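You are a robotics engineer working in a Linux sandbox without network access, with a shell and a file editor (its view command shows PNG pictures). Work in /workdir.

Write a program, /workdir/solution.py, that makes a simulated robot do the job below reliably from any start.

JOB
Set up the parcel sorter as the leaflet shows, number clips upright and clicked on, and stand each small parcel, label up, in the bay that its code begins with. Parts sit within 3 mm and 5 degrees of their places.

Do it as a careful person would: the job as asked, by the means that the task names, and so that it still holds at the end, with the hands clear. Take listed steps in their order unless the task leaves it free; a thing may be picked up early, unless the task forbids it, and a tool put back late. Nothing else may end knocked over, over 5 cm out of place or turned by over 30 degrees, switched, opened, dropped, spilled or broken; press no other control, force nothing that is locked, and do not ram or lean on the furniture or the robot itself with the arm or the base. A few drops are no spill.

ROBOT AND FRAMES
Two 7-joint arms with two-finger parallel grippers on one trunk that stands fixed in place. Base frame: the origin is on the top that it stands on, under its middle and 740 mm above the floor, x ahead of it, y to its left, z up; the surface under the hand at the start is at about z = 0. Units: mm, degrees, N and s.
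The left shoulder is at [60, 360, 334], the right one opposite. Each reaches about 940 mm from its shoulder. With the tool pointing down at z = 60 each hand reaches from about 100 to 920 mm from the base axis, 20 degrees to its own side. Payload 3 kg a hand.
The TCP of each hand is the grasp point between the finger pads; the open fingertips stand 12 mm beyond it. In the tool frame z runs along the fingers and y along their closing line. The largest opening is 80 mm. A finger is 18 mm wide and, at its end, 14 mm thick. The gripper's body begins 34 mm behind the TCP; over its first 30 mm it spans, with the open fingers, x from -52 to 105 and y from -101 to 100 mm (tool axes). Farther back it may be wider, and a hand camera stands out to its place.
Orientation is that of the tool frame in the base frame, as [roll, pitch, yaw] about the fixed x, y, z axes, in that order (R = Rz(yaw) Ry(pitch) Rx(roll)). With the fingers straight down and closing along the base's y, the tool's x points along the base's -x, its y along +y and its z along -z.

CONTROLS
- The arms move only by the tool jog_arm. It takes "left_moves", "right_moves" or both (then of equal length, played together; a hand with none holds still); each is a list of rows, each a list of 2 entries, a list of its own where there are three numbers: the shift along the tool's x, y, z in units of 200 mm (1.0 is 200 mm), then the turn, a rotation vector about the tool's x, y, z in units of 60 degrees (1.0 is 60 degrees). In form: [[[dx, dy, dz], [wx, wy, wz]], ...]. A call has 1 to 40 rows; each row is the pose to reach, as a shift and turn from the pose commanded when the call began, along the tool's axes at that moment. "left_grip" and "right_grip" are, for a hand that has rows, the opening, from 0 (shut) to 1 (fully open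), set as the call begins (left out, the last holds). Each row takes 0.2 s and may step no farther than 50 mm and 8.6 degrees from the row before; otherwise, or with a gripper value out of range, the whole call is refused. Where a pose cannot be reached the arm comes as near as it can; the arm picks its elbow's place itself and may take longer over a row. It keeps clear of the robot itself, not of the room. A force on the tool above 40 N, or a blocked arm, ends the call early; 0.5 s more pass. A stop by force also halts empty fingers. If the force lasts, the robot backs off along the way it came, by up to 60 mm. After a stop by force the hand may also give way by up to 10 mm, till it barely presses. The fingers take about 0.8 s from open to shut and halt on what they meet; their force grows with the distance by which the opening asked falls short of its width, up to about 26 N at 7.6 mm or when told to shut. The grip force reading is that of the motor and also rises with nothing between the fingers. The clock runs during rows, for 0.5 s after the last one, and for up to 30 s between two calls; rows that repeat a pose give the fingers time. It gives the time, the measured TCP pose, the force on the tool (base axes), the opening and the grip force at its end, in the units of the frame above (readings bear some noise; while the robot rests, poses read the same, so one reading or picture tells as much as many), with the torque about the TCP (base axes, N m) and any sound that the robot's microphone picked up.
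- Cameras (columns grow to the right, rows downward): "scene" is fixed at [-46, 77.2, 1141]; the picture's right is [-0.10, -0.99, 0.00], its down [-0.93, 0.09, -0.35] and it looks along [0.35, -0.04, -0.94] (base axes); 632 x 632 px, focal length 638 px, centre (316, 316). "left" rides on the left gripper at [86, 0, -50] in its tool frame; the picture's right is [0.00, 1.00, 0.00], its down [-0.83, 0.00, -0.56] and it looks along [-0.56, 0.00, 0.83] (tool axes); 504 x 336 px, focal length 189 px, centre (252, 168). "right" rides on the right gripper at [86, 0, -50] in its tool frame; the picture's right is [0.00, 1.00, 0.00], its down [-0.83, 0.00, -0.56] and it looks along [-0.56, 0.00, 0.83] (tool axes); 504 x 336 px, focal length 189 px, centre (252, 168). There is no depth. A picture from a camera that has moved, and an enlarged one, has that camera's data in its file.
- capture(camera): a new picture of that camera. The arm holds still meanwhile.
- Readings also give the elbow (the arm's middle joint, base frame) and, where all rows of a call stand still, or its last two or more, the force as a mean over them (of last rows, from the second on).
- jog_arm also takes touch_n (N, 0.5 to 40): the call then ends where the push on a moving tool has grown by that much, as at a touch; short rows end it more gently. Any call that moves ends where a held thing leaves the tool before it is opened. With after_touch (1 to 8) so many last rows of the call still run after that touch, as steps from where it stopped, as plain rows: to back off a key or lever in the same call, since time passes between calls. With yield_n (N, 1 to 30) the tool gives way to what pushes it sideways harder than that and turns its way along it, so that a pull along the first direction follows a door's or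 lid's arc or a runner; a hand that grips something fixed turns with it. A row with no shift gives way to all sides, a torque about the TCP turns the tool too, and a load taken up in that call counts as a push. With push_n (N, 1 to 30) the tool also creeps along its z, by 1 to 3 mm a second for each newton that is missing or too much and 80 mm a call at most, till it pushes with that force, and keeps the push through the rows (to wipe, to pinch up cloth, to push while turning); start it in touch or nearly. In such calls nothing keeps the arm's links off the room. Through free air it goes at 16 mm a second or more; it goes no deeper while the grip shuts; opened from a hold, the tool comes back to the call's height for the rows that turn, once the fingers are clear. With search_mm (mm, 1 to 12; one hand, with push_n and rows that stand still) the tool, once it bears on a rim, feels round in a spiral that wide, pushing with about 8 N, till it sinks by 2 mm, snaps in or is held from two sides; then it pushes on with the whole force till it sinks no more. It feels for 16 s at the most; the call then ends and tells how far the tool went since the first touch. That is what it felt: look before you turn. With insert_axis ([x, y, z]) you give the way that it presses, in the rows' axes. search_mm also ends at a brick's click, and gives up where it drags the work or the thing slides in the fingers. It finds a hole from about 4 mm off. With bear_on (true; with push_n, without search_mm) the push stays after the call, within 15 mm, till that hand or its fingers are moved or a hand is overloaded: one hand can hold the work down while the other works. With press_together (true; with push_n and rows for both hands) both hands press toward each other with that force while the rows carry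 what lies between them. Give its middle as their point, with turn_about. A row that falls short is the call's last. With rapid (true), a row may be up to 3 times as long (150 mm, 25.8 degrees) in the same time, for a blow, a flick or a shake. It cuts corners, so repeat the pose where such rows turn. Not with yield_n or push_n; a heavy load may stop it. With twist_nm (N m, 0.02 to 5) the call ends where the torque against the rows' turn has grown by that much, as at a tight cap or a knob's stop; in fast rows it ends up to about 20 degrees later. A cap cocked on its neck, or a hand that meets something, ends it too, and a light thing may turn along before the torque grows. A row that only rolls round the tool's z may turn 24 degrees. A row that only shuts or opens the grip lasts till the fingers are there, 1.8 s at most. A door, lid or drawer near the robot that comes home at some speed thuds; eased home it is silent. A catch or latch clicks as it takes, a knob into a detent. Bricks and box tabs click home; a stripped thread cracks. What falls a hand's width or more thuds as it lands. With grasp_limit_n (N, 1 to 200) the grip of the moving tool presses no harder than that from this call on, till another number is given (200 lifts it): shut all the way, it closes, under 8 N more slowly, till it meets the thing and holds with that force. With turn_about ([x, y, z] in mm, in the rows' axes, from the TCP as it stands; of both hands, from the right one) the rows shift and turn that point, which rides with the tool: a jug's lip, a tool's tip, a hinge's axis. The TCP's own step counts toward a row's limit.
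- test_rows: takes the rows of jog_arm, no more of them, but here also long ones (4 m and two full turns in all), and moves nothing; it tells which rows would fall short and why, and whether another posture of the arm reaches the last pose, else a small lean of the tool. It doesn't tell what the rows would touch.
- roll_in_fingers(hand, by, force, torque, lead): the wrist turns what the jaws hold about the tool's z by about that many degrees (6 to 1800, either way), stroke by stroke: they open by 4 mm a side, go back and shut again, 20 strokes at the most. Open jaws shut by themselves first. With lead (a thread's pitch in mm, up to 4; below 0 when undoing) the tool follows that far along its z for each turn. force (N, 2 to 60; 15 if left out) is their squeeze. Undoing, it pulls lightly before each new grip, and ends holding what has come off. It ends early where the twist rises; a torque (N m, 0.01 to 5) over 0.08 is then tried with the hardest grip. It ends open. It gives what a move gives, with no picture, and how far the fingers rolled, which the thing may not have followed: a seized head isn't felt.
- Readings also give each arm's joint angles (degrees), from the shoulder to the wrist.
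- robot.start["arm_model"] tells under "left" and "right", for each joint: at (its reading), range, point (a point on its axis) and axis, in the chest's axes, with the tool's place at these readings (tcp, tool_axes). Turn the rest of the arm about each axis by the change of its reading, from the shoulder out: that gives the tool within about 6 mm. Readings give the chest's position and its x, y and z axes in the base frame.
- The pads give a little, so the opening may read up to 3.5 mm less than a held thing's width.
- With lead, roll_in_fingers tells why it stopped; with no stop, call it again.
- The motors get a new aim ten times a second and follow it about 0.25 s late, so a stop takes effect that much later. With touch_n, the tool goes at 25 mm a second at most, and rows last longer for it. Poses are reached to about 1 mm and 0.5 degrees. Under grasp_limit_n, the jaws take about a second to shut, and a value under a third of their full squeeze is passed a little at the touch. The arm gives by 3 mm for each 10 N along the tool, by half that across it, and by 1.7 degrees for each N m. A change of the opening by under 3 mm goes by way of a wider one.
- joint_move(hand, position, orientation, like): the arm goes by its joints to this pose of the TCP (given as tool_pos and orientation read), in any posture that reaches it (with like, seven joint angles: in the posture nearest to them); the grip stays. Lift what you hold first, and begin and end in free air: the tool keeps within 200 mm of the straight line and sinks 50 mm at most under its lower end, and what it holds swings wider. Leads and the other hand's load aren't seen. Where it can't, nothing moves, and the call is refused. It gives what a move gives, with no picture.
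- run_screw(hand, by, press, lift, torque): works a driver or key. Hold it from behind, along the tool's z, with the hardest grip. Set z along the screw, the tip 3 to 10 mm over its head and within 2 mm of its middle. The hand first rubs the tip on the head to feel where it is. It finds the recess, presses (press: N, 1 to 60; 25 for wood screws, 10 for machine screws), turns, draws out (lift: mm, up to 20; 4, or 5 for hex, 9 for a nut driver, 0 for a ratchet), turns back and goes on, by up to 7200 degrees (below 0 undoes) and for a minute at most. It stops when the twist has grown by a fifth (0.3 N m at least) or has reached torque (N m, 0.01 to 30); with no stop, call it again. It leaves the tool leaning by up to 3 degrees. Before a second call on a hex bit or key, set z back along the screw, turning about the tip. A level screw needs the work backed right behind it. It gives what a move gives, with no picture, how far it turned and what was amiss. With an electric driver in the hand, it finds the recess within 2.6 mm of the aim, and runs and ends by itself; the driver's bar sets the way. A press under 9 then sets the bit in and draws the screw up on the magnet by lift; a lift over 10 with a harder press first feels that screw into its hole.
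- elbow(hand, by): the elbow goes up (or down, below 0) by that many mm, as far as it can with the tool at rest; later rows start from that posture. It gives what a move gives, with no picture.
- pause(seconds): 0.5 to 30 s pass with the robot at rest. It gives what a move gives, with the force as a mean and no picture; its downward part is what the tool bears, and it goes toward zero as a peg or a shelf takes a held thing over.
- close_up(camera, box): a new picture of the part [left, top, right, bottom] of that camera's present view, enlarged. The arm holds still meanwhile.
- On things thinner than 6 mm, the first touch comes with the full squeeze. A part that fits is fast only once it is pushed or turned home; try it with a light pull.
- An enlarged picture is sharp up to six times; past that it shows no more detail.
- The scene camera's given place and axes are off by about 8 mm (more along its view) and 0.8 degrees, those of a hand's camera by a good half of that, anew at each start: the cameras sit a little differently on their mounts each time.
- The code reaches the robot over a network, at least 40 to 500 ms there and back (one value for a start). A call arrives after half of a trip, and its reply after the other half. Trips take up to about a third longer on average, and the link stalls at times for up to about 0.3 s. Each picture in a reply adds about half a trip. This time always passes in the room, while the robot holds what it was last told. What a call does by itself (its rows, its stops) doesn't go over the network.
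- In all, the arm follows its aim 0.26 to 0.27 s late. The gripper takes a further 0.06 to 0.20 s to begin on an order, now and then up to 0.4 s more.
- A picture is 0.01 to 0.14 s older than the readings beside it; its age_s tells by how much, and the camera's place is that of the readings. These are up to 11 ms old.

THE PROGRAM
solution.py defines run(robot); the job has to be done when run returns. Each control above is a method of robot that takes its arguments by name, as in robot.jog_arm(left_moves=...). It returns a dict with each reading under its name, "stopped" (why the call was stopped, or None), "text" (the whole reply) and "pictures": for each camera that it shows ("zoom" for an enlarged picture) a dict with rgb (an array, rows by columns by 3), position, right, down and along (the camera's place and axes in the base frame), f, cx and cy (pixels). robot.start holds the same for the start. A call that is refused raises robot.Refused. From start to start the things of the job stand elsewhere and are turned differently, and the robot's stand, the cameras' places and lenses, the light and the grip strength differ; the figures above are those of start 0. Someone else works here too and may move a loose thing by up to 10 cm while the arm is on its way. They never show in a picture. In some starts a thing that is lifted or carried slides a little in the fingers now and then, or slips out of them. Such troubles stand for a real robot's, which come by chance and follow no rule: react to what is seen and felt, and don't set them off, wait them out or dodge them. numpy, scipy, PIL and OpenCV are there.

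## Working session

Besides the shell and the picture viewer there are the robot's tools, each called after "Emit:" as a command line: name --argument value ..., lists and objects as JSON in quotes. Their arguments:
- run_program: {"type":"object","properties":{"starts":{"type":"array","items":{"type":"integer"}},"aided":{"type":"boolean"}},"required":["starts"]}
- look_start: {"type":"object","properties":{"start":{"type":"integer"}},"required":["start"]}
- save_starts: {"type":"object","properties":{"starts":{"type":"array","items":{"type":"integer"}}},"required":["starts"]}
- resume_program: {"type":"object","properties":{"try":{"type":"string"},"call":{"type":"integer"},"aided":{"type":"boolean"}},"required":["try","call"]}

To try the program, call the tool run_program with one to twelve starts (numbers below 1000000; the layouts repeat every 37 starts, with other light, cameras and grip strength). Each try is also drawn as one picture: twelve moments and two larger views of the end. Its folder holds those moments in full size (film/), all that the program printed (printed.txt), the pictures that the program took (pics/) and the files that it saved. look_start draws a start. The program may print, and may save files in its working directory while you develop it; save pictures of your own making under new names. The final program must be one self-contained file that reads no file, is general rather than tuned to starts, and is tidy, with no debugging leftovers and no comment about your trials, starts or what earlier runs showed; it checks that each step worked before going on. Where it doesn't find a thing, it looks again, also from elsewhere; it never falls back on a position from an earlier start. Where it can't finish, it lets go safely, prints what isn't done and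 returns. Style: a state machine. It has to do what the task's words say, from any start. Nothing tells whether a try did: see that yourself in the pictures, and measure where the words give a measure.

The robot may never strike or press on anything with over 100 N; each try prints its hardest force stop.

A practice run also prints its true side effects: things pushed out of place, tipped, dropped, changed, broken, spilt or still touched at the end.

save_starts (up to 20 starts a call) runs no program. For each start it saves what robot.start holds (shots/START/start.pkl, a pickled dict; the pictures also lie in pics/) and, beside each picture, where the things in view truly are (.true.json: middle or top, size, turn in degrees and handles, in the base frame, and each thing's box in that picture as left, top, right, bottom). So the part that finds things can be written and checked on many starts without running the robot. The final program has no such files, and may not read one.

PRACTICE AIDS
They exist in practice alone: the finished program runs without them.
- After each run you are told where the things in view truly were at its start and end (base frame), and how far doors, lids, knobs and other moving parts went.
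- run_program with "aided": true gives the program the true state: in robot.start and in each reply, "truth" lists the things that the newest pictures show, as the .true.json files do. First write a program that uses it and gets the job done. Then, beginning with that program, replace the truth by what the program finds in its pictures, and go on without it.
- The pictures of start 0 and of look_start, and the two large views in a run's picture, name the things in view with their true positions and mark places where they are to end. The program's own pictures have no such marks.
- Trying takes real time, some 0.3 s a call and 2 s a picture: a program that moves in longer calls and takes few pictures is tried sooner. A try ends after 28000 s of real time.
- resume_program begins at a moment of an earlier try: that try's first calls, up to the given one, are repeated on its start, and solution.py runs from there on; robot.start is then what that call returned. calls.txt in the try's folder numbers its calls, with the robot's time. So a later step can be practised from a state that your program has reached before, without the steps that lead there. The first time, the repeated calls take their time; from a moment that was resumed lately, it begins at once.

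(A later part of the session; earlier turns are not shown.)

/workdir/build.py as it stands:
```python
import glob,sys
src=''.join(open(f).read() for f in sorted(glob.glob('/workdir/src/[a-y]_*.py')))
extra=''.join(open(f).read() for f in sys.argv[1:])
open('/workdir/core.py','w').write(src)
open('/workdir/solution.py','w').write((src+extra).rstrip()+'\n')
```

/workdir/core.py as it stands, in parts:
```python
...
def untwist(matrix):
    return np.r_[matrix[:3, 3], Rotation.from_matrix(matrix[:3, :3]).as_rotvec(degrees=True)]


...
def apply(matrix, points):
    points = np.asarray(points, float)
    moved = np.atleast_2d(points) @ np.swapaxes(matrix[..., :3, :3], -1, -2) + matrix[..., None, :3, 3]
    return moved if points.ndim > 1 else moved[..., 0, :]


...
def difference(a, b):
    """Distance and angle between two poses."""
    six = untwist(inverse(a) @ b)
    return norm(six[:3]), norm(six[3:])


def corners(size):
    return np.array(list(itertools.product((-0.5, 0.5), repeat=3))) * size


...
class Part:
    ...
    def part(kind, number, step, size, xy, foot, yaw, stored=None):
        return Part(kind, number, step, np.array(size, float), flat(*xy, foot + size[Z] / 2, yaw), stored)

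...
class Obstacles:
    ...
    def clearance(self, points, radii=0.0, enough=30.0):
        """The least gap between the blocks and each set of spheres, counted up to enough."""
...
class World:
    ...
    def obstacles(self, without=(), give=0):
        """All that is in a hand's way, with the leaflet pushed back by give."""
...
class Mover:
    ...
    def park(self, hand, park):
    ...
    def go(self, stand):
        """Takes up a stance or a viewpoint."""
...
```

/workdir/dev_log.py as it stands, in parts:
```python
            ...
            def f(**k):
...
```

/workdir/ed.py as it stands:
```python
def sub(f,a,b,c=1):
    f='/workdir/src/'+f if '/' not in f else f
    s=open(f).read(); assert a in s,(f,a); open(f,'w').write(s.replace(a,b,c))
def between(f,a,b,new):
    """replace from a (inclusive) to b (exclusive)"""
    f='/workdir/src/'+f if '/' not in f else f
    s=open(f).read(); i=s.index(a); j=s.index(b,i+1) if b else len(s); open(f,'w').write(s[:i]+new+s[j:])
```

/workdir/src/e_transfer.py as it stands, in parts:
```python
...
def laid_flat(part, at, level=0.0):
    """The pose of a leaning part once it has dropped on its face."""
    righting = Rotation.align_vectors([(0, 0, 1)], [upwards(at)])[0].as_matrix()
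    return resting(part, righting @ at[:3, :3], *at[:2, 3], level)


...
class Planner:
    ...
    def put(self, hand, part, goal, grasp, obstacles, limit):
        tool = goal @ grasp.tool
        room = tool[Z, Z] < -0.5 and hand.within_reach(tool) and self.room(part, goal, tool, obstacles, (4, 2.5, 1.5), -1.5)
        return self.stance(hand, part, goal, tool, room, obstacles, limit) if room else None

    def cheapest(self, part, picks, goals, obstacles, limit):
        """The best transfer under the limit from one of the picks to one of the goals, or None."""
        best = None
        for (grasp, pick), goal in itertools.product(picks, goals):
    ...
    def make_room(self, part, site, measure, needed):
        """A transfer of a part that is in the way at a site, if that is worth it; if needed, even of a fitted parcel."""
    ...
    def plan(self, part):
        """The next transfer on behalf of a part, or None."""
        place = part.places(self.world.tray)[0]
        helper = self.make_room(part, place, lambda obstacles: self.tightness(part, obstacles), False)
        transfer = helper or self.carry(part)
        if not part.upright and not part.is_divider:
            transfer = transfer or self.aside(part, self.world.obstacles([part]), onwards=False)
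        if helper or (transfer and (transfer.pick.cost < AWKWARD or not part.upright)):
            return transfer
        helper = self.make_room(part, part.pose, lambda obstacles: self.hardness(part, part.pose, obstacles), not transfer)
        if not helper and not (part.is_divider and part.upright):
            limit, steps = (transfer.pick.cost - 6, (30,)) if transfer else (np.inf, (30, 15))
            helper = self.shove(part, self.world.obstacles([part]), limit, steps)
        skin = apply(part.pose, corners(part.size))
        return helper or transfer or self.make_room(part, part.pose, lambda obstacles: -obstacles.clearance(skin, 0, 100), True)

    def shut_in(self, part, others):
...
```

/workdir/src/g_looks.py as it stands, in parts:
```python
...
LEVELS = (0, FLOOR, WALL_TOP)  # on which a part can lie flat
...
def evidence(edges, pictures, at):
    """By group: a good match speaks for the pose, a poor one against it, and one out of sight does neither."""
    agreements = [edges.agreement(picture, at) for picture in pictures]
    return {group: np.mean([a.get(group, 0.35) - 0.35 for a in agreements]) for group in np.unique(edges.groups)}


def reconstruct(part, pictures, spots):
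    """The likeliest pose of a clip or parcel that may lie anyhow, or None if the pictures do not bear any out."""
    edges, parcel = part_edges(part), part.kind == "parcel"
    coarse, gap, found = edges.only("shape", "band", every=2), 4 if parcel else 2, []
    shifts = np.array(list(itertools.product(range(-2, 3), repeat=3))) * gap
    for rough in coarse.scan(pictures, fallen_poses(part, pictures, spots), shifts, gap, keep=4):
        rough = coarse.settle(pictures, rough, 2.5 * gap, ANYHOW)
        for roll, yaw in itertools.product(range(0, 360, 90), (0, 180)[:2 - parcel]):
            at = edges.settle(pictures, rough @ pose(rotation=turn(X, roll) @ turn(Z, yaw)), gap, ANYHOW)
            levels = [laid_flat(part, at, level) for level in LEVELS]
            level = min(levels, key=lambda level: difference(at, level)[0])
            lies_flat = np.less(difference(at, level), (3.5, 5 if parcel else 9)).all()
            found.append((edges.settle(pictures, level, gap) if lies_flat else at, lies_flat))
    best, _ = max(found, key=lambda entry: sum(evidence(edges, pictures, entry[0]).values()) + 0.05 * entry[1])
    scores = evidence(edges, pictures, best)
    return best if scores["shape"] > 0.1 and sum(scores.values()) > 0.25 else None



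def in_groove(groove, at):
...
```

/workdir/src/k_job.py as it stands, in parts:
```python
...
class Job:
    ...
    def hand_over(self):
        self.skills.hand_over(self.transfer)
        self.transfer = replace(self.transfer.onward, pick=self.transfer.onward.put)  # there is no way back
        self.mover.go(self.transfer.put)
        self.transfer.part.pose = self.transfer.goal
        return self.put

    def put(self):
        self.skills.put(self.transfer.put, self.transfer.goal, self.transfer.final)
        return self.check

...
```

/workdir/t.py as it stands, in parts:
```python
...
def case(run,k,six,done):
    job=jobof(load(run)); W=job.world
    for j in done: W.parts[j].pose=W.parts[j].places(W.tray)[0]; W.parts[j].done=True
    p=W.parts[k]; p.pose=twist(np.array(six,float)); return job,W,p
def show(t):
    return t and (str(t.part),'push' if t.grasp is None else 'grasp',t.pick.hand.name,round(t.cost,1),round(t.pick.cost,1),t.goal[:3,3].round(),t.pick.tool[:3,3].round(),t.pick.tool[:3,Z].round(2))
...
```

```bash
cd /workdir && cat > e.py <<'EOF'
from ed import *
sub('e_transfer.py','''        skin = apply(part.pose, corners(part.size))
        return helper or transfer or self.make_room(part, part.pose, lambda obstacles: -obstacles.clearance(skin, 0, 100), True)
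''','''        skin = apply(part.pose, corners(part.size))[:, None]
        return helper or transfer or self.make_room(part, part.pose, lambda near: -near.clearance(skin, 0, 100).sum(), True)
''')
sub('g_looks.py','''            levels = [laid_flat(part, at, level) for level in LEVELS]
            level = min(levels, key=lambda level: difference(at, level)[0])
''','''            level = nearest_flat(part, at)
''')
sub('g_looks.py','''def reconstruct(part, pictures, spots):''','''def nearest_flat(part, at):
    return min((laid_flat(part, at, level) for level in LEVELS), key=lambda level: difference(at, level)[0])


def reconstruct(part, pictures, spots):''')
sub('g_looks.py','''    scores = evidence(edges, pictures, best)
    note(untwist(best),scores)
    return best if scores["shape"] > 0.35''','''    scores = evidence(edges, pictures, best)
    note(untwist(best),scores)
    if max(difference(best, nearest_flat(part, best))) < 2:
        best = nearest_flat(part, best)
    return best if scores["shape"] > 0.35''')
sub('g_looks.py','''else None



def in_groove''','''else None


def in_groove''')
EOF
python e.py; python build.py dev_e.py dev_log.py; cat > t2.py <<'EOF'
from t import *
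for c in (('050_start224',4,[426.5,-42.2,1.7,-71.8,-66.5,65.9],range(4)),('050_start225',3,[291.8,536,12.3,-125.3,-.3,-.2],range(3))):
    job,W,p=case(*c); P=job.planner
    if c[1]==4: p.pose=laid_flat(p,p.pose)
    for k in range(6):
        t0=time.time(); t=P.plan(p); print(show(t),round(time.time()-t0,1))
        if not t or t.onward: break
        t.part.pose=t.goal
EOF
python t2.py; cat sim.py; ./tr.sh 050_start223 "no clear way" 30 12
```

```text
('clip 5', 'grasp', 'left', np.float64(5.2), np.float64(1.0), array([600., 360.,  10.]), array([454., 179.,  22.]), array([ 0., -0., -1.])) 1.9
('parcel 5', 'grasp', 'right', np.float64(4.8), np.float64(1.5), array([ 440., -600.,   29.]), array([ 394., -264.,   48.]), array([-0., -0., -1.])) 2.8
('long divider', 'push', 'left', np.float64(6.1), np.float64(2.6), array([432.,  28.,   2.]), array([ 412., -235.,   14.]), array([ 0.,  0., -1.])) 0.8
('long divider', 'grasp', 'left', np.float64(3.4), np.float64(2.9), array([400.,   0., 380.]), array([442., 165.,  13.]), array([ 0., -0., -1.])) 1.0
('short divider 4', 'push', 'left', np.float64(9.0), np.float64(11.5), array([442., 536.,   3.]), array([193., 542.,  26.]), array([-0.22,  0.13, -0.97])) 0.6
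('short divider 4', 'grasp', 'left', np.float64(6.9), np.float64(1.1), array([400.,   0., 380.]), array([508., 536.,  14.]), array([-0.,  0., -1.])) 0.6
import os; os.environ['OMP_NUM_THREADS']=os.environ['OPENBLAS_NUM_THREADS']='1'
from data import *
import sys,time,multiprocessing as mp
L=pickle.load(open('layouts.pkl','rb')); D=load('016_start125'); D=dict(start=D['start'])
def mkjob(k): return jobof(dict(D,worlds=[L[k]]))
def one(k):
    job=mkjob(k); W=job.world; P=job.planner; out=[]; t0=time.time(); n=0
    for p in W.parts: p.done=p.pose is None
    while n<40:
        todo=[p for p in W.parts if not p.done]
        if not todo: break
        todo=[p for p in todo if p.step==todo[0].step]; n+=1
        part=next((p for p in todo if not P.shut_in(p,todo)),None)
        part=part or todo[0]; shut=P.shut_in(part,[p for p in W.parts if not p.done]); T=shut and P.clear_away(shut[0],part.places(W.tray)[0])
        if T: out.append('shut')
        else: T=P.plan(part)
        nm=lambda p:'%s%d(%d,%d)'%(p.kind[0].upper(),p.number,*p.pose[:2,3])
        if T is None: out.append('FAIL '+nm(part)); part.done=True; part.pose=part.places(W.tray)[0]; continue
        if T.cost>9 or not T.final or T.give: out.append('%s%s %s%.0f+%.0f%s'%(nm(T.part),'' if T.final else ('push' if T.grasp is None else '' if T.grasp.exact else '~')+'>(%d,%d)'%tuple(T.goal[:2,3]),T.pick.hand.name[0],T.pick.cost,T.put.cost,' g%d'%T.give if T.give else ''))
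        T.part.pose=T.goal; T.part.done=T.final
        if T.give: W.leaflet=W.leaflet@flat(T.give-8,0,0)
    return '%d [%ds] '%(k,time.time()-t0)+'; '.join(out)
if __name__=='__main__':
    with mp.Pool(2) as pool:
        for r in pool.imap(one,[int(a) for a in sys.argv[1:]] or range(37)): print(r,flush=True)
299-  #237 t388 joint r [ 471.9 -441.   499.3] w 80.1 F [0.  0.2 0.4] M [ 2 -3 -2]    [ -9  -9  -4 102   3 110 -42]
300-  #238 t390 joint r [ 213.5 -626.5  491.2] w 80.1 F [ 0.6 -1.1 -1.1] M [-1  0  0]    [-60 -45   0 135   0  90   0]
301-  #239 t396 joint l [361.4 262.3 107.8] w 4.5 F [-0.7 -0.3  0. ] M [1 2 0]    [  11   -8    8  171    4   17 -164]
302-  #240 joint_move REFUSED it found no way there; nothing moved left [  53.  -16.  -80.  171.  -53.   19. -155.] [array([  11.,   -8.,    8.,  171.,    4.,   17., -164.]), array([-60., -4
303-  #241 t398 joint l [378.9 344.  117.6] w 4.5 F [ 0.3 -0.5  0.3] M [0 2 3]    [  32  -12  -35  171  -25   18 -160]
304-  #242 joint_move REFUSED it found no way there; nothing moved left [  53.  -16.  -80.  171.  -53.   19. -155.] [array([  32.,  -12.,  -35.,  171.,  -25.,   18., -160.]), array([-60., -4
305-  #243 t400 joint l [368.9 381.1 108.3] w 4.5 F [ 0.4 -0.5 -0.4] M [ 0 -1  0]    [  42  -14  -57  171  -38   19 -158]
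306-  #244 joint_move REFUSED it found no way there; nothing moved left [  53.  -16.  -80.  171.  -53.   19. -155.] [array([  42.,  -14.,  -57.,  171.,  -38.,   19., -158.]), array([-60., -4
307-  #245 t401 joint l [359.6 398.4 100.7] w 4.5 F [-0.3  0.4  0. ] M [-1 -2  1]    [  46  -14  -67  171  -45   19 -157]
308-  #246 joint_move REFUSED it found no way there; nothing moved left [  53.  -16.  -80.  171.  -53.   19. -155.] [array([  46.,  -14.,  -67.,  171.,  -45.,   19., -157.]), array([-60., -4
309-  #247 joint_move REFUSED it found no way there; nothing moved left [  53.  -16.  -80.  171.  -53.   19. -155.] [array([  46.,  -14.,  -67.,  171.,  -45.,   19., -157.]), array([-60., -4
310-  #248 t403 joint l [353.6 406.5  95.1] w 4.5 F [-0.8 -0.5  0.3] M [-1 -3 -2]    [  49  -14  -72  171  -48   19 -157]
311-  #249 joint_move REFUSED it found no way there; nothing moved left [  53.  -16.  -80.  171.  -53.   19. -155.] [array([  49.,  -14.,  -72.,  171.,  -48.,   19., -157.]), array([-60., -4
312-  #250 joint_move REFUSED it found no way there; nothing moved left [  51.  -15.  -76.  171.  -51.   19. -156.] [array([  49.,  -14.,  -72.,  171.,  -48.,   19., -157.]), array([-60., -4
313-  #251 t404 joint l [352.1 408.7  93.6] w 4.5 F [ 0.5 -0.3  0.4] M [-1 -3 -2]    [  49  -14  -73  171  -48   18 -157]
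314-  #252 joint_move REFUSED it found no way there; nothing moved left [  51.  -15.  -76.  171.  -51.   19. -156.] [array([  49.,  -14.,  -73.,  171.,  -48.,   18., -157.]), array([-60., -4
315-  #253 joint_move REFUSED it found no way there; nothing moved left [  53.  -16.  -80.  171.  -53.   19. -155.] [array([  49.,  -14.,  -73.,  171.,  -48.,   18., -157.]), array([-60., -4
316-  #254 joint_move REFUSED it found no way there; nothing moved left [  51.  -15.  -76.  171.  -51.   19. -156.] [array([  49.,  -14.,  -73.,  171.,  -48.,   18., -157.]), array([-60., -4
317-  #255 t405 joint l [350.9 410.1  92.3] w 4.5 F [-0.2 -0.6 -0.1] M [ 3 -1 -1]    [  49  -14  -73  172  -48   18 -157]
318-  #256 joint_move REFUSED it found no way there; nothing moved left [  51.  -15.  -76.  171.  -51.   19. -156.] [array([  49.,  -14.,  -73.,  172.,  -48.,   18., -157.]), array([-60., -4
319-  #257 t406 joint l [350.9 410.2  92.2] w 4.5 F [-0.6  0.2  1.1] M [ 3 -2 -1]    [  49  -14  -73  172  -48   18 -157]
320-  #258 joint_move REFUSED it found no way there; nothing moved left [  51.  -15.  -76.  171.  -51.   19. -156.] [array([  49.,  -14.,  -73.,  172.,  -48.,   18., -157.]), array([-60., -4
321-  #259 t408 joint l [351.9 408.7 134.6] w 4.5 F [-0.4  0.6 -0.2] M [-3  2  2]    [  42  -34  -67  171  -57   38 -152]
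322-  #260 joint_move REFUSED it found no way there; nothing moved left [  42.  -38.  -71.  171.  -60.   42. -151.] [array([  42.,  -34.,  -67.,  171.,  -57.,   38., -152.]), array([-60., -4
323-  #261 t409 joint l [349.8 411.5 135.2] w 4.5 F [-0.2 -0.7 -0.6] M [ 0  2 -2]    [  40  -35  -67  171  -58   38 -152]
324-  #262 joint_move REFUSED it found no way there; nothing moved left [  42.  -38.  -71.  171.  -60.   42. -151.] [array([  40.,  -35.,  -67.,  171.,  -58.,   38., -152.]), array([-60., -4
325-  #263 t410 joint l [348.  412.9 135.1] w 4.5 F [-0.8  0.2  0.3] M [-3  0  4]    [  40  -35  -67  171  -58   39 -153]
326-  #264 joint_move REFUSED it found no way there; nothing moved left [  42.  -38.  -71.  171.  -60.   42. -151.] [array([  40.,  -35.,  -67.,  171.,  -58.,   39., -153.]), array([-60., -4
327-  #265 t411 joint l [347.1 413.2 135.1] w 4.5 F [ 0.3  0.  -0.6] M [-1 -1 -1]    [  40  -35  -67  171  -57   39 -153]
328-  #266 joint_move REFUSED it found no way there; nothing moved left [  42.  -38.  -71.  171.  -60.   42. -151.] [array([  40.,  -35.,  -67.,  171.,  -57.,   39., -153.]), array([-60., -4
329:put SETBACK there is no clear way for the left arm
330-PRINT Setback: there is no clear way for the left arm.
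331-  #267 t414 joint l [361.  263.3 108. ] w 4.5 F [-0.7 -0.6 -0.8] M [ 1  1 -3]    [  10   -8    9  171    4   17 -165]
332-held_pose left P[-50.1   0.   11.8][180.  -0.   0.] -> P[-50.1   0.   11.8][180.  -0.   0.] cpu0.0
333-  #268 t415 jog_a l [360.8 262.4 107.9] w 4.5 F [ 0.4 -0.9 -0.1] M [-1 -3 -4]    
334-  #269 t418 jog_a l [361.2 262.8  50.2] w 4.5 F [ 0.3 -0.6 -0.2] M [-4  1  3] {'touch_n': 3}   
335-  #270 t420 jog_a l [360.9 262.7  47.2] w 4.5 F [-0.2  0.2  0.1] M [0 0 0]    
336-  #271 t421 jog_a l [361.7 262.6  44.9] w 4.5 F [0.2 0.4 0.7] M [-1 -4 -2]    
337-  #272 t422 jog_a l [361.6 262.6  42.8] w 4.5 F [-0.6 -0.2 -0.6] M [ 1 -3  1]    
338-  #273 t423 jog_a l [361.6 262.8  40.3] w 4.5 F [0.3 0.9 0.5] M [1 0 0]    
339-  #274 t425 jog_a l [361.5 262.8  37.8] w 4.5 F [ 0.3 -0.6  0. ] M [1 2 0]    
340-  #275 t426 jog_a l [361.7 262.8  36.9] w 4.5 F [-1.8 -0.3  7.1] M [ -4 -10  -1]    
341-  #276 t427 jog_a l [361.6 262.6  37. ] w 4.5 F [-1.4  1.1  2.7] M [ 3 -9  4]    
```

```bash
cd /workdir && cat > e.py <<'EOF'
from ed import *
sub('k_job.py','''        self.skills.hand_over(self.transfer)
        self.transfer = replace(self.transfer.onward, pick=self.transfer.onward.put)  # there is no way back
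        self.mover.go(self.transfer.put)
        self.transfer.part.pose = self.transfer.goal
        return self.put
''','''        giver, onward = self.transfer.pick.hand, self.transfer.onward
        self.skills.hand_over(self.transfer)
        self.transfer = replace(onward, pick=onward.put)  # there is no way back
        self.mover.park(giver, onward.put.park)
        onward.part.pose = onward.goal
        return self.put
''')
sub('g_looks.py','    note(untwist(best),scores)\n','',2)
EOF
python e.py; cat >> dev_log.py <<'EOF'
_evidence=evidence
def _noting(f):
    def g(part,pictures,near):
        last=[]
        globals()['evidence']=lambda e,p,at:(last.append((untwist(at),_evidence(e,p,at))),last[-1][1])[1]
        r=f(part,pictures,near); globals()['evidence']=_evidence; note(f.__name__[:3],*last[-1]); return r
    g.__name__=f.__name__
    return g
lying_divider=_noting(lying_divider); standing_divider=_noting(standing_divider)
EOF
python build.py dev_log.py
```

```text
(no output)
```

Emit:
run_program --starts '[227,228,229,230,231,232,233,234,235,236,253,237]'

```text
start 227: the program ran to its end; ended at 1380 s after 829 calls; force stops 0; side effects: none; picture: runs/051_start227/film.png
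truly, at the start (base frame, mm): short divider middle [296.0, 2.0, 22.0], turned 0.0 degrees; short divider middle [296.0, -36.0, 22.0], turned 0.0 degrees; short divider middle [296.0, -74.0, 22.0], turned 0.0 degrees; short divider middle [296.0, -112.0, 22.0], turned 0.0 degrees; long divider middle [466.0, -345.0, 22.0], turned -90.0 degrees; small parcel middle [269.0, -853.0, 31.0], turned 87.0 degrees; small parcel middle [530.0, -702.0, 36.0], turned -16.0 degrees; small parcel middle [86.0, -563.0, 28.0], turned -141.0 degrees; small parcel middle [397.0, -683.0, 34.0], turned 18.0 degrees; small parcel middle [326.0, -575.0, 29.0], turned 41.0 degrees; small parcel middle [30.0, -705.0, 38.0], turned 145.0 degrees; number clip middle [584.0, -86.0, 10.0], turned -124.0 degrees; number clip middle [437.0, 152.0, 10.0], turned -10.0 degrees; number clip middle [421.0, -124.0, 10.0], turned -31.0 degrees; number clip middle [526.0, -103.0, 10.0], turned 70.0 degrees; number clip middle [427.0, -366.0, 10.0], turned 111.0 degrees
truly, at the end (base frame, mm): short divider middle [312.0, -503.0, 24.0], turned 0.0 degrees; short divider middle [312.0, -398.0, 24.0], turned 0.0 degrees; short divider middle [312.0, -293.0, 24.0], turned 0.0 degrees; short divider middle [311.0, -188.0, 24.0], turned 0.0 degrees; long divider middle [312.0, -346.0, 24.0], turned -90.0 degrees; small parcel middle [347.0, -241.0, 37.0], turned -90.0 degrees; small parcel middle [347.0, -345.0, 42.0], turned -90.0 degrees; small parcel middle [347.0, -450.0, 34.0], turned -90.0 degrees; small parcel middle [276.0, -239.0, 40.0], turned -90.0 degrees; small parcel middle [275.0, -344.0, 35.0], turned -90.0 degrees; small parcel middle [276.0, -451.0, 44.0], turned -90.0 degrees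; number clip middle [388.0, -212.0, 52.0], turned -90.0 degrees; number clip middle [388.0, -422.0, 52.0], turned -90.0 degrees; number clip middle [234.0, -212.0, 52.0], turned -90.0 degrees; number clip middle [234.0, -317.0, 52.0], turned -90.0 degrees; number clip middle [234.0, -422.0, 52.0], turned -90.0 degrees
Setback: the fingers did not shut on clip 4.
off
calls 829 pics 138 t 1379.9

start 228: the program ran to its end; ended at 1161 s after 766 calls; force stops 0; side effects: none; picture: runs/051_start228/film.png
truly, at the start (base frame, mm): short divider middle [296.0, 402.0, 22.0], turned 0.0 degrees; short divider middle [296.0, 364.0, 22.0], turned 0.0 degrees; short divider middle [296.0, 326.0, 22.0], turned 0.0 degrees; short divider middle [296.0, 288.0, 22.0], turned 0.0 degrees; long divider middle [466.0, 55.0, 22.0], turned -90.0 degrees; small parcel middle [221.0, -458.0, 31.0], turned -137.0 degrees; small parcel middle [526.0, -373.0, 36.0], turned -19.0 degrees; small parcel middle [212.0, -238.0, 28.0], turned -51.0 degrees; small parcel middle [496.0, -235.0, 34.0], turned -40.0 degrees; small parcel middle [144.0, 23.0, 29.0], turned 169.0 degrees; small parcel middle [56.0, -172.0, 38.0], turned 121.0 degrees; number clip middle [100.0, 166.0, 10.0], turned -102.0 degrees; number clip middle [162.0, 116.0, 10.0], turned 51.0 degrees; number clip middle [414.0, 112.0, 10.0], turned 108.0 degrees; number clip middle [457.0, 269.0, 10.0], turned 176.0 degrees; number clip middle [490.0, 387.0, 10.0], turned -119.0 degrees
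truly, at the end (base frame, mm): short divider middle [311.0, -102.0, 24.0], turned 0.0 degrees; short divider middle [311.0, 3.0, 24.0], turned 0.0 degrees; short divider middle [311.0, 108.0, 24.0], turned 0.0 degrees; short divider middle [310.0, 213.0, 24.0], turned 0.0 degrees; long divider middle [310.0, 55.0, 24.0], turned -90.0 degrees; small parcel middle [347.0, 159.0, 37.0], turned -90.0 degrees; small parcel middle [348.0, 55.0, 42.0], turned -90.0 degrees; small parcel middle [347.0, -49.0, 34.0], turned -90.0 degrees; small parcel middle [275.0, 159.0, 40.0], turned -90.0 degrees; small parcel middle [275.0, 54.0, 35.0], turned -90.0 degrees; small parcel middle [275.0, -50.0, 44.0], turned -90.0 degrees; number clip middle [388.0, 188.0, 52.0], turned -90.0 degrees; number clip middle [388.0, 83.0, 52.0], turned -90.0 degrees; number clip middle [388.0, -22.0, 52.0], turned -89.0 degrees; number clip middle [234.0, 188.0, 52.0], turned -90.0 degrees; number clip middle [234.0, 83.0, 52.0], turned -90.0 degrees
Setback: short divider 3 slipped out of the fingers.
off p4:1.6 p5:1.7
calls 766 pics 122 t 1160.8

start 229: the program ran to its end; ended at 1100 s after 873 calls; force stops 0; side effects: none; picture: runs/051_start229/film.png
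truly, at the start (base frame, mm): short divider middle [296.0, 402.0, 22.0], turned 0.0 degrees; short divider middle [296.0, 364.0, 22.0], turned 0.0 degrees; short divider middle [296.0, 326.0, 22.0], turned 0.0 degrees; short divider middle [296.0, 288.0, 22.0], turned 0.0 degrees; long divider middle [466.0, 55.0, 22.0], turned -90.0 degrees; small parcel middle [559.0, -236.0, 31.0], turned -70.0 degrees; small parcel middle [420.0, -283.0, 36.0], turned -35.0 degrees; small parcel middle [190.0, -271.0, 28.0], turned 120.0 degrees; small parcel middle [501.0, -411.0, 34.0], turned -35.0 degrees; small parcel middle [449.0, -179.0, 29.0], turned 158.0 degrees; small parcel middle [303.0, -346.0, 38.0], turned -140.0 degrees; number clip middle [427.0, 263.0, 10.0], turned -35.0 degrees; number clip middle [187.0, 264.0, 10.0], turned 92.0 degrees; number clip middle [583.0, 366.0, 10.0], turned -25.0 degrees; number clip middle [422.0, 81.0, 10.0], turned 130.0 degrees; number clip middle [477.0, 339.0, 10.0], turned 56.0 degrees
truly, at the end (base frame, mm): short divider middle [310.0, -103.0, 24.0], turned 0.0 degrees; short divider middle [310.0, 2.0, 24.0], turned 0.0 degrees; short divider middle [310.0, 107.0, 24.0], turned 0.0 degrees; short divider middle [311.0, 212.0, 24.0], turned 0.0 degrees; long divider middle [311.0, 55.0, 24.0], turned -90.0 degrees; small parcel middle [346.0, 160.0, 37.0], turned -90.0 degrees; small parcel middle [347.0, 55.0, 42.0], turned -90.0 degrees; small parcel middle [346.0, -50.0, 34.0], turned -90.0 degrees; small parcel middle [275.0, 159.0, 40.0], turned -90.0 degrees; small parcel middle [275.0, 53.0, 35.0], turned -90.0 degrees; small parcel middle [275.0, -51.0, 44.0], turned -90.0 degrees; number clip middle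 [388.0, 188.0, 52.0], turned -90.0 degrees; number clip middle [388.0, 83.0, 52.0], turned -90.0 degrees; number clip middle [388.0, -22.0, 52.0], turned -90.0 degrees; number clip middle [234.0, 188.0, 52.0], turned -90.0 degrees; number clip middle [234.0, 83.0, 52.0], turned -90.0 degrees
off p4:1.5 p5:2.2 p6:1.6
calls 873 pics 128 t 1099.5

start 230: the program ran to its end; ended at 1107 s after 653 calls; force stops 0; side effects: none; picture: runs/051_start230/film.png
truly, at the start (base frame, mm): short divider middle [296.0, 452.0, 22.0], turned 0.0 degrees; short divider middle [296.0, 414.0, 22.0], turned 0.0 degrees; short divider middle [296.0, 376.0, 22.0], turned 0.0 degrees; short divider middle [296.0, 338.0, 22.0], turned 0.0 degrees; long divider middle [466.0, 105.0, 22.0], turned -90.0 degrees; small parcel middle [484.0, -217.0, 36.0], turned 16.0 degrees; small parcel middle [151.0, -146.0, 28.0], turned 10.0 degrees; small parcel middle [266.0, -240.0, 34.0], turned 101.0 degrees; small parcel middle [378.0, -187.0, 29.0], turned -64.0 degrees; small parcel middle [203.0, -338.0, 38.0], turned 118.0 degrees; number clip middle [579.0, 414.0, 10.0], turned -62.0 degrees; number clip middle [437.0, 316.0, 10.0], turned -85.0 degrees; number clip middle [449.0, 372.0, 10.0], turned 112.0 degrees; number clip middle [487.0, 444.0, 10.0], turned 50.0 degrees; number clip middle [556.0, 318.0, 10.0], turned 56.0 degrees; sorter leaflet middle [607.0, 57.0, 133.0], turned -86.0 degrees
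truly, at the end (base frame, mm): short divider middle [311.0, -52.0, 24.0], turned 0.0 degrees; short divider middle [311.0, 53.0, 24.0], turned 0.0 degrees; short divider middle [311.0, 158.0, 24.0], turned 0.0 degrees; short divider middle [311.0, 263.0, 24.0], turned 0.0 degrees; long divider middle [312.0, 105.0, 24.0], turned -90.0 degrees; small parcel middle [346.0, 210.0, 37.0], turned -90.0 degrees; small parcel middle [348.0, 105.0, 42.0], turned -90.0 degrees; small parcel middle [347.0, -1.0, 34.0], turned -90.0 degrees; small parcel middle [275.0, 209.0, 40.0], turned -90.0 degrees; small parcel middle [275.0, 104.0, 35.0], turned -90.0 degrees; small parcel middle [276.0, -1.0, 44.0], turned -90.0 degrees; number clip middle [388.0, 238.0, 52.0], turned -90.0 degrees; number clip middle [388.0, 133.0, 52.0], turned -90.0 degrees; number clip middle [388.0, 28.0, 52.0], turned -90.0 degrees; number clip middle [234.0, 238.0, 52.0], turned -90.0 degrees; number clip middle [234.0, 133.0, 52.0], turned -90.0 degrees
Setback: parcel 2 does not sit as it should.
off
calls 653 pics 108 t 1106.4

start 231: the program ran to its end; ended at 926 s after 637 calls; force stops 0; side effects: none; picture: runs/051_start231/film.png
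truly, at the start (base frame, mm): short divider middle [296.0, 502.0, 22.0], turned 0.0 degrees; short divider middle [296.0, 464.0, 22.0], turned 0.0 degrees; short divider middle [296.0, 426.0, 22.0], turned 0.0 degrees; short divider middle [296.0, 388.0, 22.0], turned 0.0 degrees; long divider middle [466.0, 155.0, 22.0], turned -90.0 degrees; small parcel middle [128.0, 76.0, 31.0], turned -104.0 degrees; small parcel middle [509.0, -140.0, 36.0], turned 82.0 degrees; small parcel middle [184.0, -57.0, 28.0], turned -48.0 degrees; small parcel middle [390.0, -96.0, 34.0], turned 152.0 degrees; small parcel middle [314.0, -237.0, 29.0], turned -141.0 degrees; small parcel middle [181.0, -264.0, 38.0], turned 114.0 degrees; number clip middle [428.0, 220.0, 10.0], turned 178.0 degrees; number clip middle [470.0, 597.0, 10.0], turned 110.0 degrees; number clip middle [141.0, 245.0, 10.0], turned -143.0 degrees; number clip middle [413.0, 436.0, 10.0], turned -161.0 degrees; number clip middle [535.0, 540.0, 10.0], turned -172.0 degrees
truly, at the end (base frame, mm): short divider middle [312.0, -2.0, 24.0], turned -180.0 degrees; short divider middle [311.0, 103.0, 24.0], turned 0.0 degrees; short divider middle [311.0, 208.0, 24.0], turned 0.0 degrees; short divider middle [311.0, 313.0, 24.0], turned 0.0 degrees; long divider middle [311.0, 156.0, 24.0], turned -90.0 degrees; small parcel middle [348.0, 259.0, 37.0], turned -90.0 degrees; small parcel middle [348.0, 156.0, 42.0], turned -90.0 degrees; small parcel middle [347.0, 50.0, 34.0], turned -90.0 degrees; small parcel middle [276.0, 260.0, 40.0], turned -90.0 degrees; small parcel middle [275.0, 154.0, 35.0], turned -90.0 degrees; small parcel middle [276.0, 49.0, 44.0], turned -90.0 degrees; number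 clip middle [388.0, 288.0, 52.0], turned -90.0 degrees; number clip middle [388.0, 183.0, 52.0], turned -90.0 degrees; number clip middle [388.0, 78.0, 52.0], turned -90.0 degrees; number clip middle [234.0, 288.0, 52.0], turned -89.0 degrees; number clip middle [234.0, 183.0, 52.0], turned -90.0 degrees
off p1:1.7 p2:1.5 p6:1.4
calls 637 pics 111 t 925.6

start 232: the program ran to its end; ended at 1047 s after 742 calls; force stops 0; side effects: none; picture: runs/051_start232/film.png
truly, at the start (base frame, mm): short divider middle [296.0, 402.0, 22.0], turned 0.0 degrees; short divider middle [296.0, 364.0, 22.0], turned 0.0 degrees; short divider middle [296.0, 326.0, 22.0], turned 0.0 degrees; short divider middle [296.0, 288.0, 22.0], turned 0.0 degrees; long divider middle [466.0, 55.0, 22.0], turned -90.0 degrees; small parcel middle [610.0, -262.0, 31.0], turned -78.0 degrees; small parcel middle [521.0, -392.0, 36.0], turned 87.0 degrees; small parcel middle [279.0, -205.0, 28.0], turned -131.0 degrees; small parcel middle [421.0, -221.0, 34.0], turned 5.0 degrees; small parcel middle [148.0, -183.0, 29.0], turned -34.0 degrees; small parcel middle [305.0, -328.0, 38.0], turned 136.0 degrees; number clip middle [447.0, 321.0, 10.0], turned 140.0 degrees; number clip middle [413.0, 263.0, 10.0], turned -174.0 degrees; number clip middle [483.0, 452.0, 10.0], turned 36.0 degrees; number clip middle [430.0, 153.0, 10.0], turned -44.0 degrees; number clip middle [401.0, 401.0, 10.0], turned 62.0 degrees
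truly, at the end (base frame, mm): short divider middle [310.0, -102.0, 24.0], turned 180.0 degrees; short divider middle [311.0, 3.0, 24.0], turned 0.0 degrees; short divider middle [311.0, 108.0, 24.0], turned 0.0 degrees; short divider middle [311.0, 213.0, 24.0], turned 0.0 degrees; long divider middle [311.0, 55.0, 24.0], turned -90.0 degrees; small parcel middle [347.0, 159.0, 37.0], turned -90.0 degrees; small parcel middle [347.0, 55.0, 42.0], turned -90.0 degrees; small parcel middle [347.0, -50.0, 34.0], turned -90.0 degrees; small parcel middle [275.0, 160.0, 40.0], turned -90.0 degrees; small parcel middle [275.0, 56.0, 35.0], turned -90.0 degrees; small parcel middle [275.0, -49.0, 44.0], turned -90.0 degrees; number clip middle [388.0, 188.0, 52.0], turned -90.0 degrees; number clip middle [388.0, 83.0, 52.0], turned -90.0 degrees; number clip middle [388.0, -22.0, 52.0], turned -90.0 degrees; number clip middle [234.0, 188.0, 52.0], turned -90.0 degrees; number clip middle [234.0, 83.0, 52.0], turned -90.0 degrees
Setback: the left arm does not reach parcel 5.
Setback: there is no clear way for the left arm.
off p6:1.7
calls 742 pics 110 t 1047.2

start 233: the program ran to its end; ended at 1109 s after 749 calls; force stops 0; side effects: none; picture: runs/051_start233/film.png
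truly, at the start (base frame, mm): short divider middle [296.0, 402.0, 22.0], turned 0.0 degrees; short divider middle [296.0, 364.0, 22.0], turned 0.0 degrees; short divider middle [296.0, 326.0, 22.0], turned 0.0 degrees; short divider middle [296.0, 288.0, 22.0], turned 0.0 degrees; long divider middle [466.0, 55.0, 22.0], turned -90.0 degrees; small parcel middle [254.0, -286.0, 31.0], turned 70.0 degrees; small parcel middle [349.0, -441.0, 36.0], turned 10.0 degrees; small parcel middle [286.0, -172.0, 28.0], turned 138.0 degrees; small parcel middle [451.0, -194.0, 34.0], turned -85.0 degrees; small parcel middle [415.0, -315.0, 29.0], turned 96.0 degrees; small parcel middle [215.0, -432.0, 38.0], turned -104.0 degrees; number clip middle [457.0, 394.0, 10.0], turned 104.0 degrees; number clip middle [429.0, 271.0, 10.0], turned -110.0 degrees; number clip middle [112.0, 106.0, 10.0], turned 148.0 degrees; number clip middle [534.0, 446.0, 10.0], turned -120.0 degrees; number clip middle [563.0, 295.0, 10.0], turned 119.0 degrees
truly, at the end (base frame, mm): short divider middle [312.0, -102.0, 24.0], turned 0.0 degrees; short divider middle [312.0, 3.0, 24.0], turned 0.0 degrees; short divider middle [312.0, 108.0, 24.0], turned 0.0 degrees; short divider middle [312.0, 213.0, 24.0], turned 0.0 degrees; long divider middle [311.0, 56.0, 24.0], turned -90.0 degrees; small parcel middle [346.0, 160.0, 37.0], turned -90.0 degrees; small parcel middle [348.0, 55.0, 42.0], turned -90.0 degrees; small parcel middle [347.0, -51.0, 34.0], turned -90.0 degrees; small parcel middle [276.0, 160.0, 40.0], turned -90.0 degrees; small parcel middle [274.0, 54.0, 35.0], turned -90.0 degrees; small parcel middle [275.0, -51.0, 44.0], turned -90.0 degrees; number clip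 middle [388.0, 188.0, 52.0], turned -89.0 degrees; number clip middle [388.0, 83.0, 52.0], turned -90.0 degrees; number clip middle [388.0, -22.0, 52.0], turned -90.0 degrees; number clip middle [234.0, 188.0, 52.0], turned -90.0 degrees; number clip middle [234.0, 83.0, 52.0], turned -90.0 degrees
Setback: the fingers did not shut on parcel 5.
off p2:2.0 p3:1.7
calls 749 pics 138 t 1109.3

start 234: the program ran to its end; ended at 1077 s after 653 calls; force stops 0; side effects: none; picture: runs/051_start234/film.png
truly, at the start (base frame, mm): short divider middle [296.0, 452.0, 22.0], turned 0.0 degrees; short divider middle [296.0, 414.0, 22.0], turned 0.0 degrees; short divider middle [296.0, 376.0, 22.0], turned 0.0 degrees; short divider middle [296.0, 338.0, 22.0], turned 0.0 degrees; long divider middle [466.0, 105.0, 22.0], turned -90.0 degrees; small parcel middle [375.0, -145.0, 31.0], turned 165.0 degrees; small parcel middle [467.0, -263.0, 36.0], turned -117.0 degrees; small parcel middle [107.0, -131.0, 28.0], turned -164.0 degrees; small parcel middle [414.0, -431.0, 34.0], turned -57.0 degrees; small parcel middle [265.0, -158.0, 29.0], turned 63.0 degrees; small parcel middle [207.0, -268.0, 38.0], turned 10.0 degrees; number clip middle [459.0, 317.0, 10.0], turned 154.0 degrees; number clip middle [497.0, 551.0, 10.0], turned -104.0 degrees; number clip middle [87.0, 201.0, 10.0], turned 24.0 degrees; number clip middle [172.0, 38.0, 10.0], turned -156.0 degrees; number clip middle [416.0, 236.0, 10.0], turned -119.0 degrees
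truly, at the end (base frame, mm): short divider middle [311.0, -52.0, 24.0], turned -180.0 degrees; short divider middle [311.0, 53.0, 24.0], turned 0.0 degrees; short divider middle [311.0, 158.0, 24.0], turned 0.0 degrees; short divider middle [311.0, 263.0, 24.0], turned 0.0 degrees; long divider middle [311.0, 106.0, 24.0], turned -90.0 degrees; small parcel middle [346.0, 209.0, 37.0], turned -90.0 degrees; small parcel middle [348.0, 104.0, 42.0], turned -90.0 degrees; small parcel middle [346.0, 1.0, 34.0], turned -89.0 degrees; small parcel middle [275.0, 209.0, 40.0], turned -90.0 degrees; small parcel middle [274.0, 105.0, 35.0], turned -90.0 degrees; small parcel middle [276.0, -1.0, 44.0], turned -90.0 degrees; number clip middle [388.0, 238.0, 52.0], turned -90.0 degrees; number clip middle [388.0, 133.0, 52.0], turned -90.0 degrees; number clip middle [388.0, 28.0, 52.0], turned -90.0 degrees; number clip middle [234.0, 238.0, 52.0], turned -90.0 degrees; number clip middle [234.0, 133.0, 52.0], turned -90.0 degrees
off p2:1.3 p5:1.4
calls 653 pics 108 t 1076.9

start 235: the program ran to its end; ended at 1217 s after 736 calls; force stops 0; side effects: none; picture: runs/051_start235/film.png
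truly, at the start (base frame, mm): short divider middle [296.0, 202.0, 22.0], turned 0.0 degrees; short divider middle [296.0, 164.0, 22.0], turned 0.0 degrees; short divider middle [296.0, 126.0, 22.0], turned 0.0 degrees; short divider middle [296.0, 88.0, 22.0], turned 0.0 degrees; long divider middle [466.0, -145.0, 22.0], turned -90.0 degrees; small parcel middle [305.0, -584.0, 31.0], turned 117.0 degrees; small parcel middle [430.0, -392.0, 36.0], turned 105.0 degrees; small parcel middle [156.0, -564.0, 28.0], turned -83.0 degrees; small parcel middle [245.0, -419.0, 34.0], turned -97.0 degrees; small parcel middle [409.0, -572.0, 29.0], turned -117.0 degrees; small parcel middle [536.0, -440.0, 38.0], turned -4.0 degrees; number clip middle [476.0, 63.0, 10.0], turned -169.0 degrees; number clip middle [416.0, 142.0, 10.0], turned 104.0 degrees; number clip middle [127.0, 38.0, 10.0], turned 25.0 degrees; number clip middle [415.0, -154.0, 10.0], turned 27.0 degrees; number clip middle [121.0, 92.0, 10.0], turned 99.0 degrees
truly, at the end (base frame, mm): short divider middle [311.0, -303.0, 24.0], turned 0.0 degrees; short divider middle [311.0, -198.0, 24.0], turned 0.0 degrees; short divider middle [311.0, -93.0, 24.0], turned 0.0 degrees; short divider middle [311.0, 12.0, 24.0], turned 0.0 degrees; long divider middle [311.0, -146.0, 24.0], turned -90.0 degrees; small parcel middle [348.0, -41.0, 37.0], turned -90.0 degrees; small parcel middle [348.0, -145.0, 42.0], turned -90.0 degrees; small parcel middle [346.0, -250.0, 34.0], turned -90.0 degrees; small parcel middle [276.0, -41.0, 40.0], turned -90.0 degrees; small parcel middle [275.0, -146.0, 35.0], turned -90.0 degrees; small parcel middle [276.0, -250.0, 44.0], turned -90.0 degrees; number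 clip middle [388.0, -12.0, 52.0], turned -90.0 degrees; number clip middle [388.0, -117.0, 52.0], turned -90.0 degrees; number clip middle [388.0, -222.0, 52.0], turned -90.0 degrees; number clip middle [234.0, -12.0, 52.0], turned -90.0 degrees; number clip middle [234.0, -117.0, 52.0], turned -90.0 degrees
Setback: the fingers did not shut on clip 3.
off p4:1.3
calls 736 pics 154 t 1216.8

start 236: the program ran to its end; ended at 1294 s after 824 calls; force stops 0; side effects: none; picture: runs/051_start236/film.png
truly, at the start (base frame, mm): short divider middle [296.0, 452.0, 22.0], turned 0.0 degrees; short divider middle [296.0, 414.0, 22.0], turned 0.0 degrees; short divider middle [296.0, 376.0, 22.0], turned 0.0 degrees; short divider middle [296.0, 338.0, 22.0], turned 0.0 degrees; long divider middle [466.0, 105.0, 22.0], turned -90.0 degrees; small parcel middle [210.0, -389.0, 31.0], turned -145.0 degrees; small parcel middle [507.0, -329.0, 36.0], turned -93.0 degrees; small parcel middle [143.0, 29.0, 28.0], turned 29.0 degrees; small parcel middle [510.0, -187.0, 34.0], turned 163.0 degrees; small parcel middle [365.0, -194.0, 29.0], turned 93.0 degrees; small parcel middle [97.0, -235.0, 38.0], turned 153.0 degrees; number clip middle [586.0, 423.0, 10.0], turned 82.0 degrees; number clip middle [520.0, 357.0, 10.0], turned -155.0 degrees; number clip middle [76.0, 156.0, 10.0], turned -97.0 degrees; number clip middle [458.0, 491.0, 10.0], turned 148.0 degrees; number clip middle [414.0, 319.0, 10.0], turned 99.0 degrees
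truly, at the end (base frame, mm): short divider middle [311.0, -53.0, 24.0], turned 0.0 degrees; short divider middle [310.0, 52.0, 24.0], turned 0.0 degrees; short divider middle [311.0, 157.0, 24.0], turned 0.0 degrees; short divider middle [311.0, 263.0, 24.0], turned 0.0 degrees; long divider middle [311.0, 105.0, 24.0], turned -90.0 degrees; small parcel middle [346.0, 210.0, 37.0], turned -90.0 degrees; small parcel middle [347.0, 105.0, 42.0], turned -90.0 degrees; small parcel middle [346.0, -1.0, 34.0], turned -90.0 degrees; small parcel middle [275.0, 210.0, 40.0], turned -90.0 degrees; small parcel middle [274.0, 104.0, 35.0], turned -90.0 degrees; small parcel middle [275.0, 0.0, 44.0], turned -90.0 degrees; number clip middle [388.0, 238.0, 52.0], turned -90.0 degrees; number clip middle [388.0, 133.0, 52.0], turned -90.0 degrees; number clip middle [388.0, 28.0, 52.0], turned -90.0 degrees; number clip middle [234.0, 238.0, 52.0], turned -90.0 degrees; number clip middle [234.0, 133.0, 52.0], turned -90.0 degrees
Setback: the hand met something on its way to parcel 1.
Setback: parcel 4 is not where it was.
off p3:1.8 p5:1.9
calls 824 pics 164 t 1293.6

start 253: the program ran to its end; ended at 984 s after 686 calls; force stops 0; side effects: none; picture: runs/051_start253/film.png
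truly, at the start (base frame, mm): short divider middle [296.0, 302.0, 22.0], turned 0.0 degrees; short divider middle [296.0, 264.0, 22.0], turned 0.0 degrees; short divider middle [296.0, 226.0, 22.0], turned 0.0 degrees; short divider middle [296.0, 188.0, 22.0], turned 0.0 degrees; long divider middle [466.0, -45.0, 22.0], turned -90.0 degrees; small parcel middle [410.0, -386.0, 31.0], turned 93.0 degrees; small parcel middle [271.0, -443.0, 36.0], turned 46.0 degrees; small parcel middle [310.0, -557.0, 28.0], turned 20.0 degrees; small parcel middle [577.0, -398.0, 34.0], turned -6.0 degrees; small parcel middle [127.0, -179.0, 29.0], turned 120.0 degrees; small parcel middle [304.0, -330.0, 38.0], turned 154.0 degrees; number clip middle [552.0, 188.0, 10.0], turned 59.0 degrees; number clip middle [137.0, 129.0, 10.0], turned -157.0 degrees; number clip middle [465.0, 286.0, 10.0], turned 84.0 degrees; number clip middle [172.0, -92.0, 10.0], turned 130.0 degrees; number clip middle [131.0, 262.0, 10.0], turned 36.0 degrees
truly, at the end (base frame, mm): short divider middle [311.0, -202.0, 24.0], turned 0.0 degrees; short divider middle [311.0, -97.0, 24.0], turned 0.0 degrees; short divider middle [310.0, 8.0, 24.0], turned 0.0 degrees; short divider middle [310.0, 113.0, 24.0], turned 0.0 degrees; long divider middle [311.0, -45.0, 24.0], turned -90.0 degrees; small parcel middle [347.0, 60.0, 37.0], turned -90.0 degrees; small parcel middle [347.0, -46.0, 42.0], turned -90.0 degrees; small parcel middle [346.0, -151.0, 34.0], turned -90.0 degrees; small parcel middle [275.0, 60.0, 40.0], turned -90.0 degrees; small parcel middle [275.0, -45.0, 35.0], turned -90.0 degrees; small parcel middle [275.0, -151.0, 44.0], turned -90.0 degrees; number clip middle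 [388.0, 88.0, 52.0], turned -90.0 degrees; number clip middle [388.0, -17.0, 52.0], turned -90.0 degrees; number clip middle [388.0, -122.0, 52.0], turned -89.0 degrees; number clip middle [234.0, 88.0, 52.0], turned -90.0 degrees; number clip middle [234.0, -17.0, 52.0], turned -90.0 degrees
off
calls 686 pics 108 t 983.9

start 237: the program ran to its end; ended at 950 s after 636 calls; force stops 0; side effects: none; picture: runs/051_start237/film.png
truly, at the start (base frame, mm): short divider middle [296.0, 302.0, 22.0], turned 0.0 degrees; short divider middle [296.0, 264.0, 22.0], turned 0.0 degrees; short divider middle [296.0, 226.0, 22.0], turned 0.0 degrees; short divider middle [296.0, 188.0, 22.0], turned 0.0 degrees; long divider middle [466.0, -45.0, 22.0], turned -90.0 degrees; small parcel middle [238.0, -497.0, 31.0], turned 78.0 degrees; small parcel middle [230.0, -303.0, 28.0], turned 62.0 degrees; small parcel middle [578.0, -264.0, 34.0], turned 45.0 degrees; small parcel middle [140.0, -155.0, 38.0], turned 50.0 degrees; number clip middle [404.0, 212.0, 10.0], turned 178.0 degrees; number clip middle [379.0, 149.0, 10.0], turned 171.0 degrees; number clip middle [176.0, -17.0, 10.0], turned 114.0 degrees; number clip middle [415.0, 361.0, 10.0], turned 106.0 degrees; number clip middle [587.0, 323.0, 10.0], turned -56.0 degrees; number clip middle [496.0, 343.0, 10.0], turned 87.0 degrees; sorter leaflet middle [595.0, 34.0, 133.0], turned -89.0 degrees
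truly, at the end (base frame, mm): short divider middle [311.0, -202.0, 24.0], turned 0.0 degrees; short divider middle [311.0, -97.0, 24.0], turned 0.0 degrees; short divider middle [311.0, 8.0, 24.0], turned 0.0 degrees; short divider middle [311.0, 113.0, 24.0], turned 0.0 degrees; long divider middle [311.0, -44.0, 24.0], turned -90.0 degrees; small parcel middle [347.0, 60.0, 37.0], turned -90.0 degrees; small parcel middle [348.0, -44.0, 42.0], turned -90.0 degrees; small parcel middle [347.0, -150.0, 34.0], turned -90.0 degrees; small parcel middle [276.0, 61.0, 40.0], turned -90.0 degrees; small parcel middle [275.0, -46.0, 35.0], turned -90.0 degrees; small parcel middle [276.0, -151.0, 44.0], turned -90.0 degrees; number clip middle [388.0, 88.0, 52.0], turned -90.0 degrees; number clip middle [388.0, -17.0, 52.0], turned -90.0 degrees; number clip middle [388.0, -122.0, 52.0], turned -90.0 degrees; number clip middle [234.0, 88.0, 52.0], turned -90.0 degrees; number clip middle [234.0, -17.0, 52.0], turned -90.0 degrees
Setback: parcel 6 is not where it was.
off p2:1.9
calls 636 pics 120 t 950.0
```

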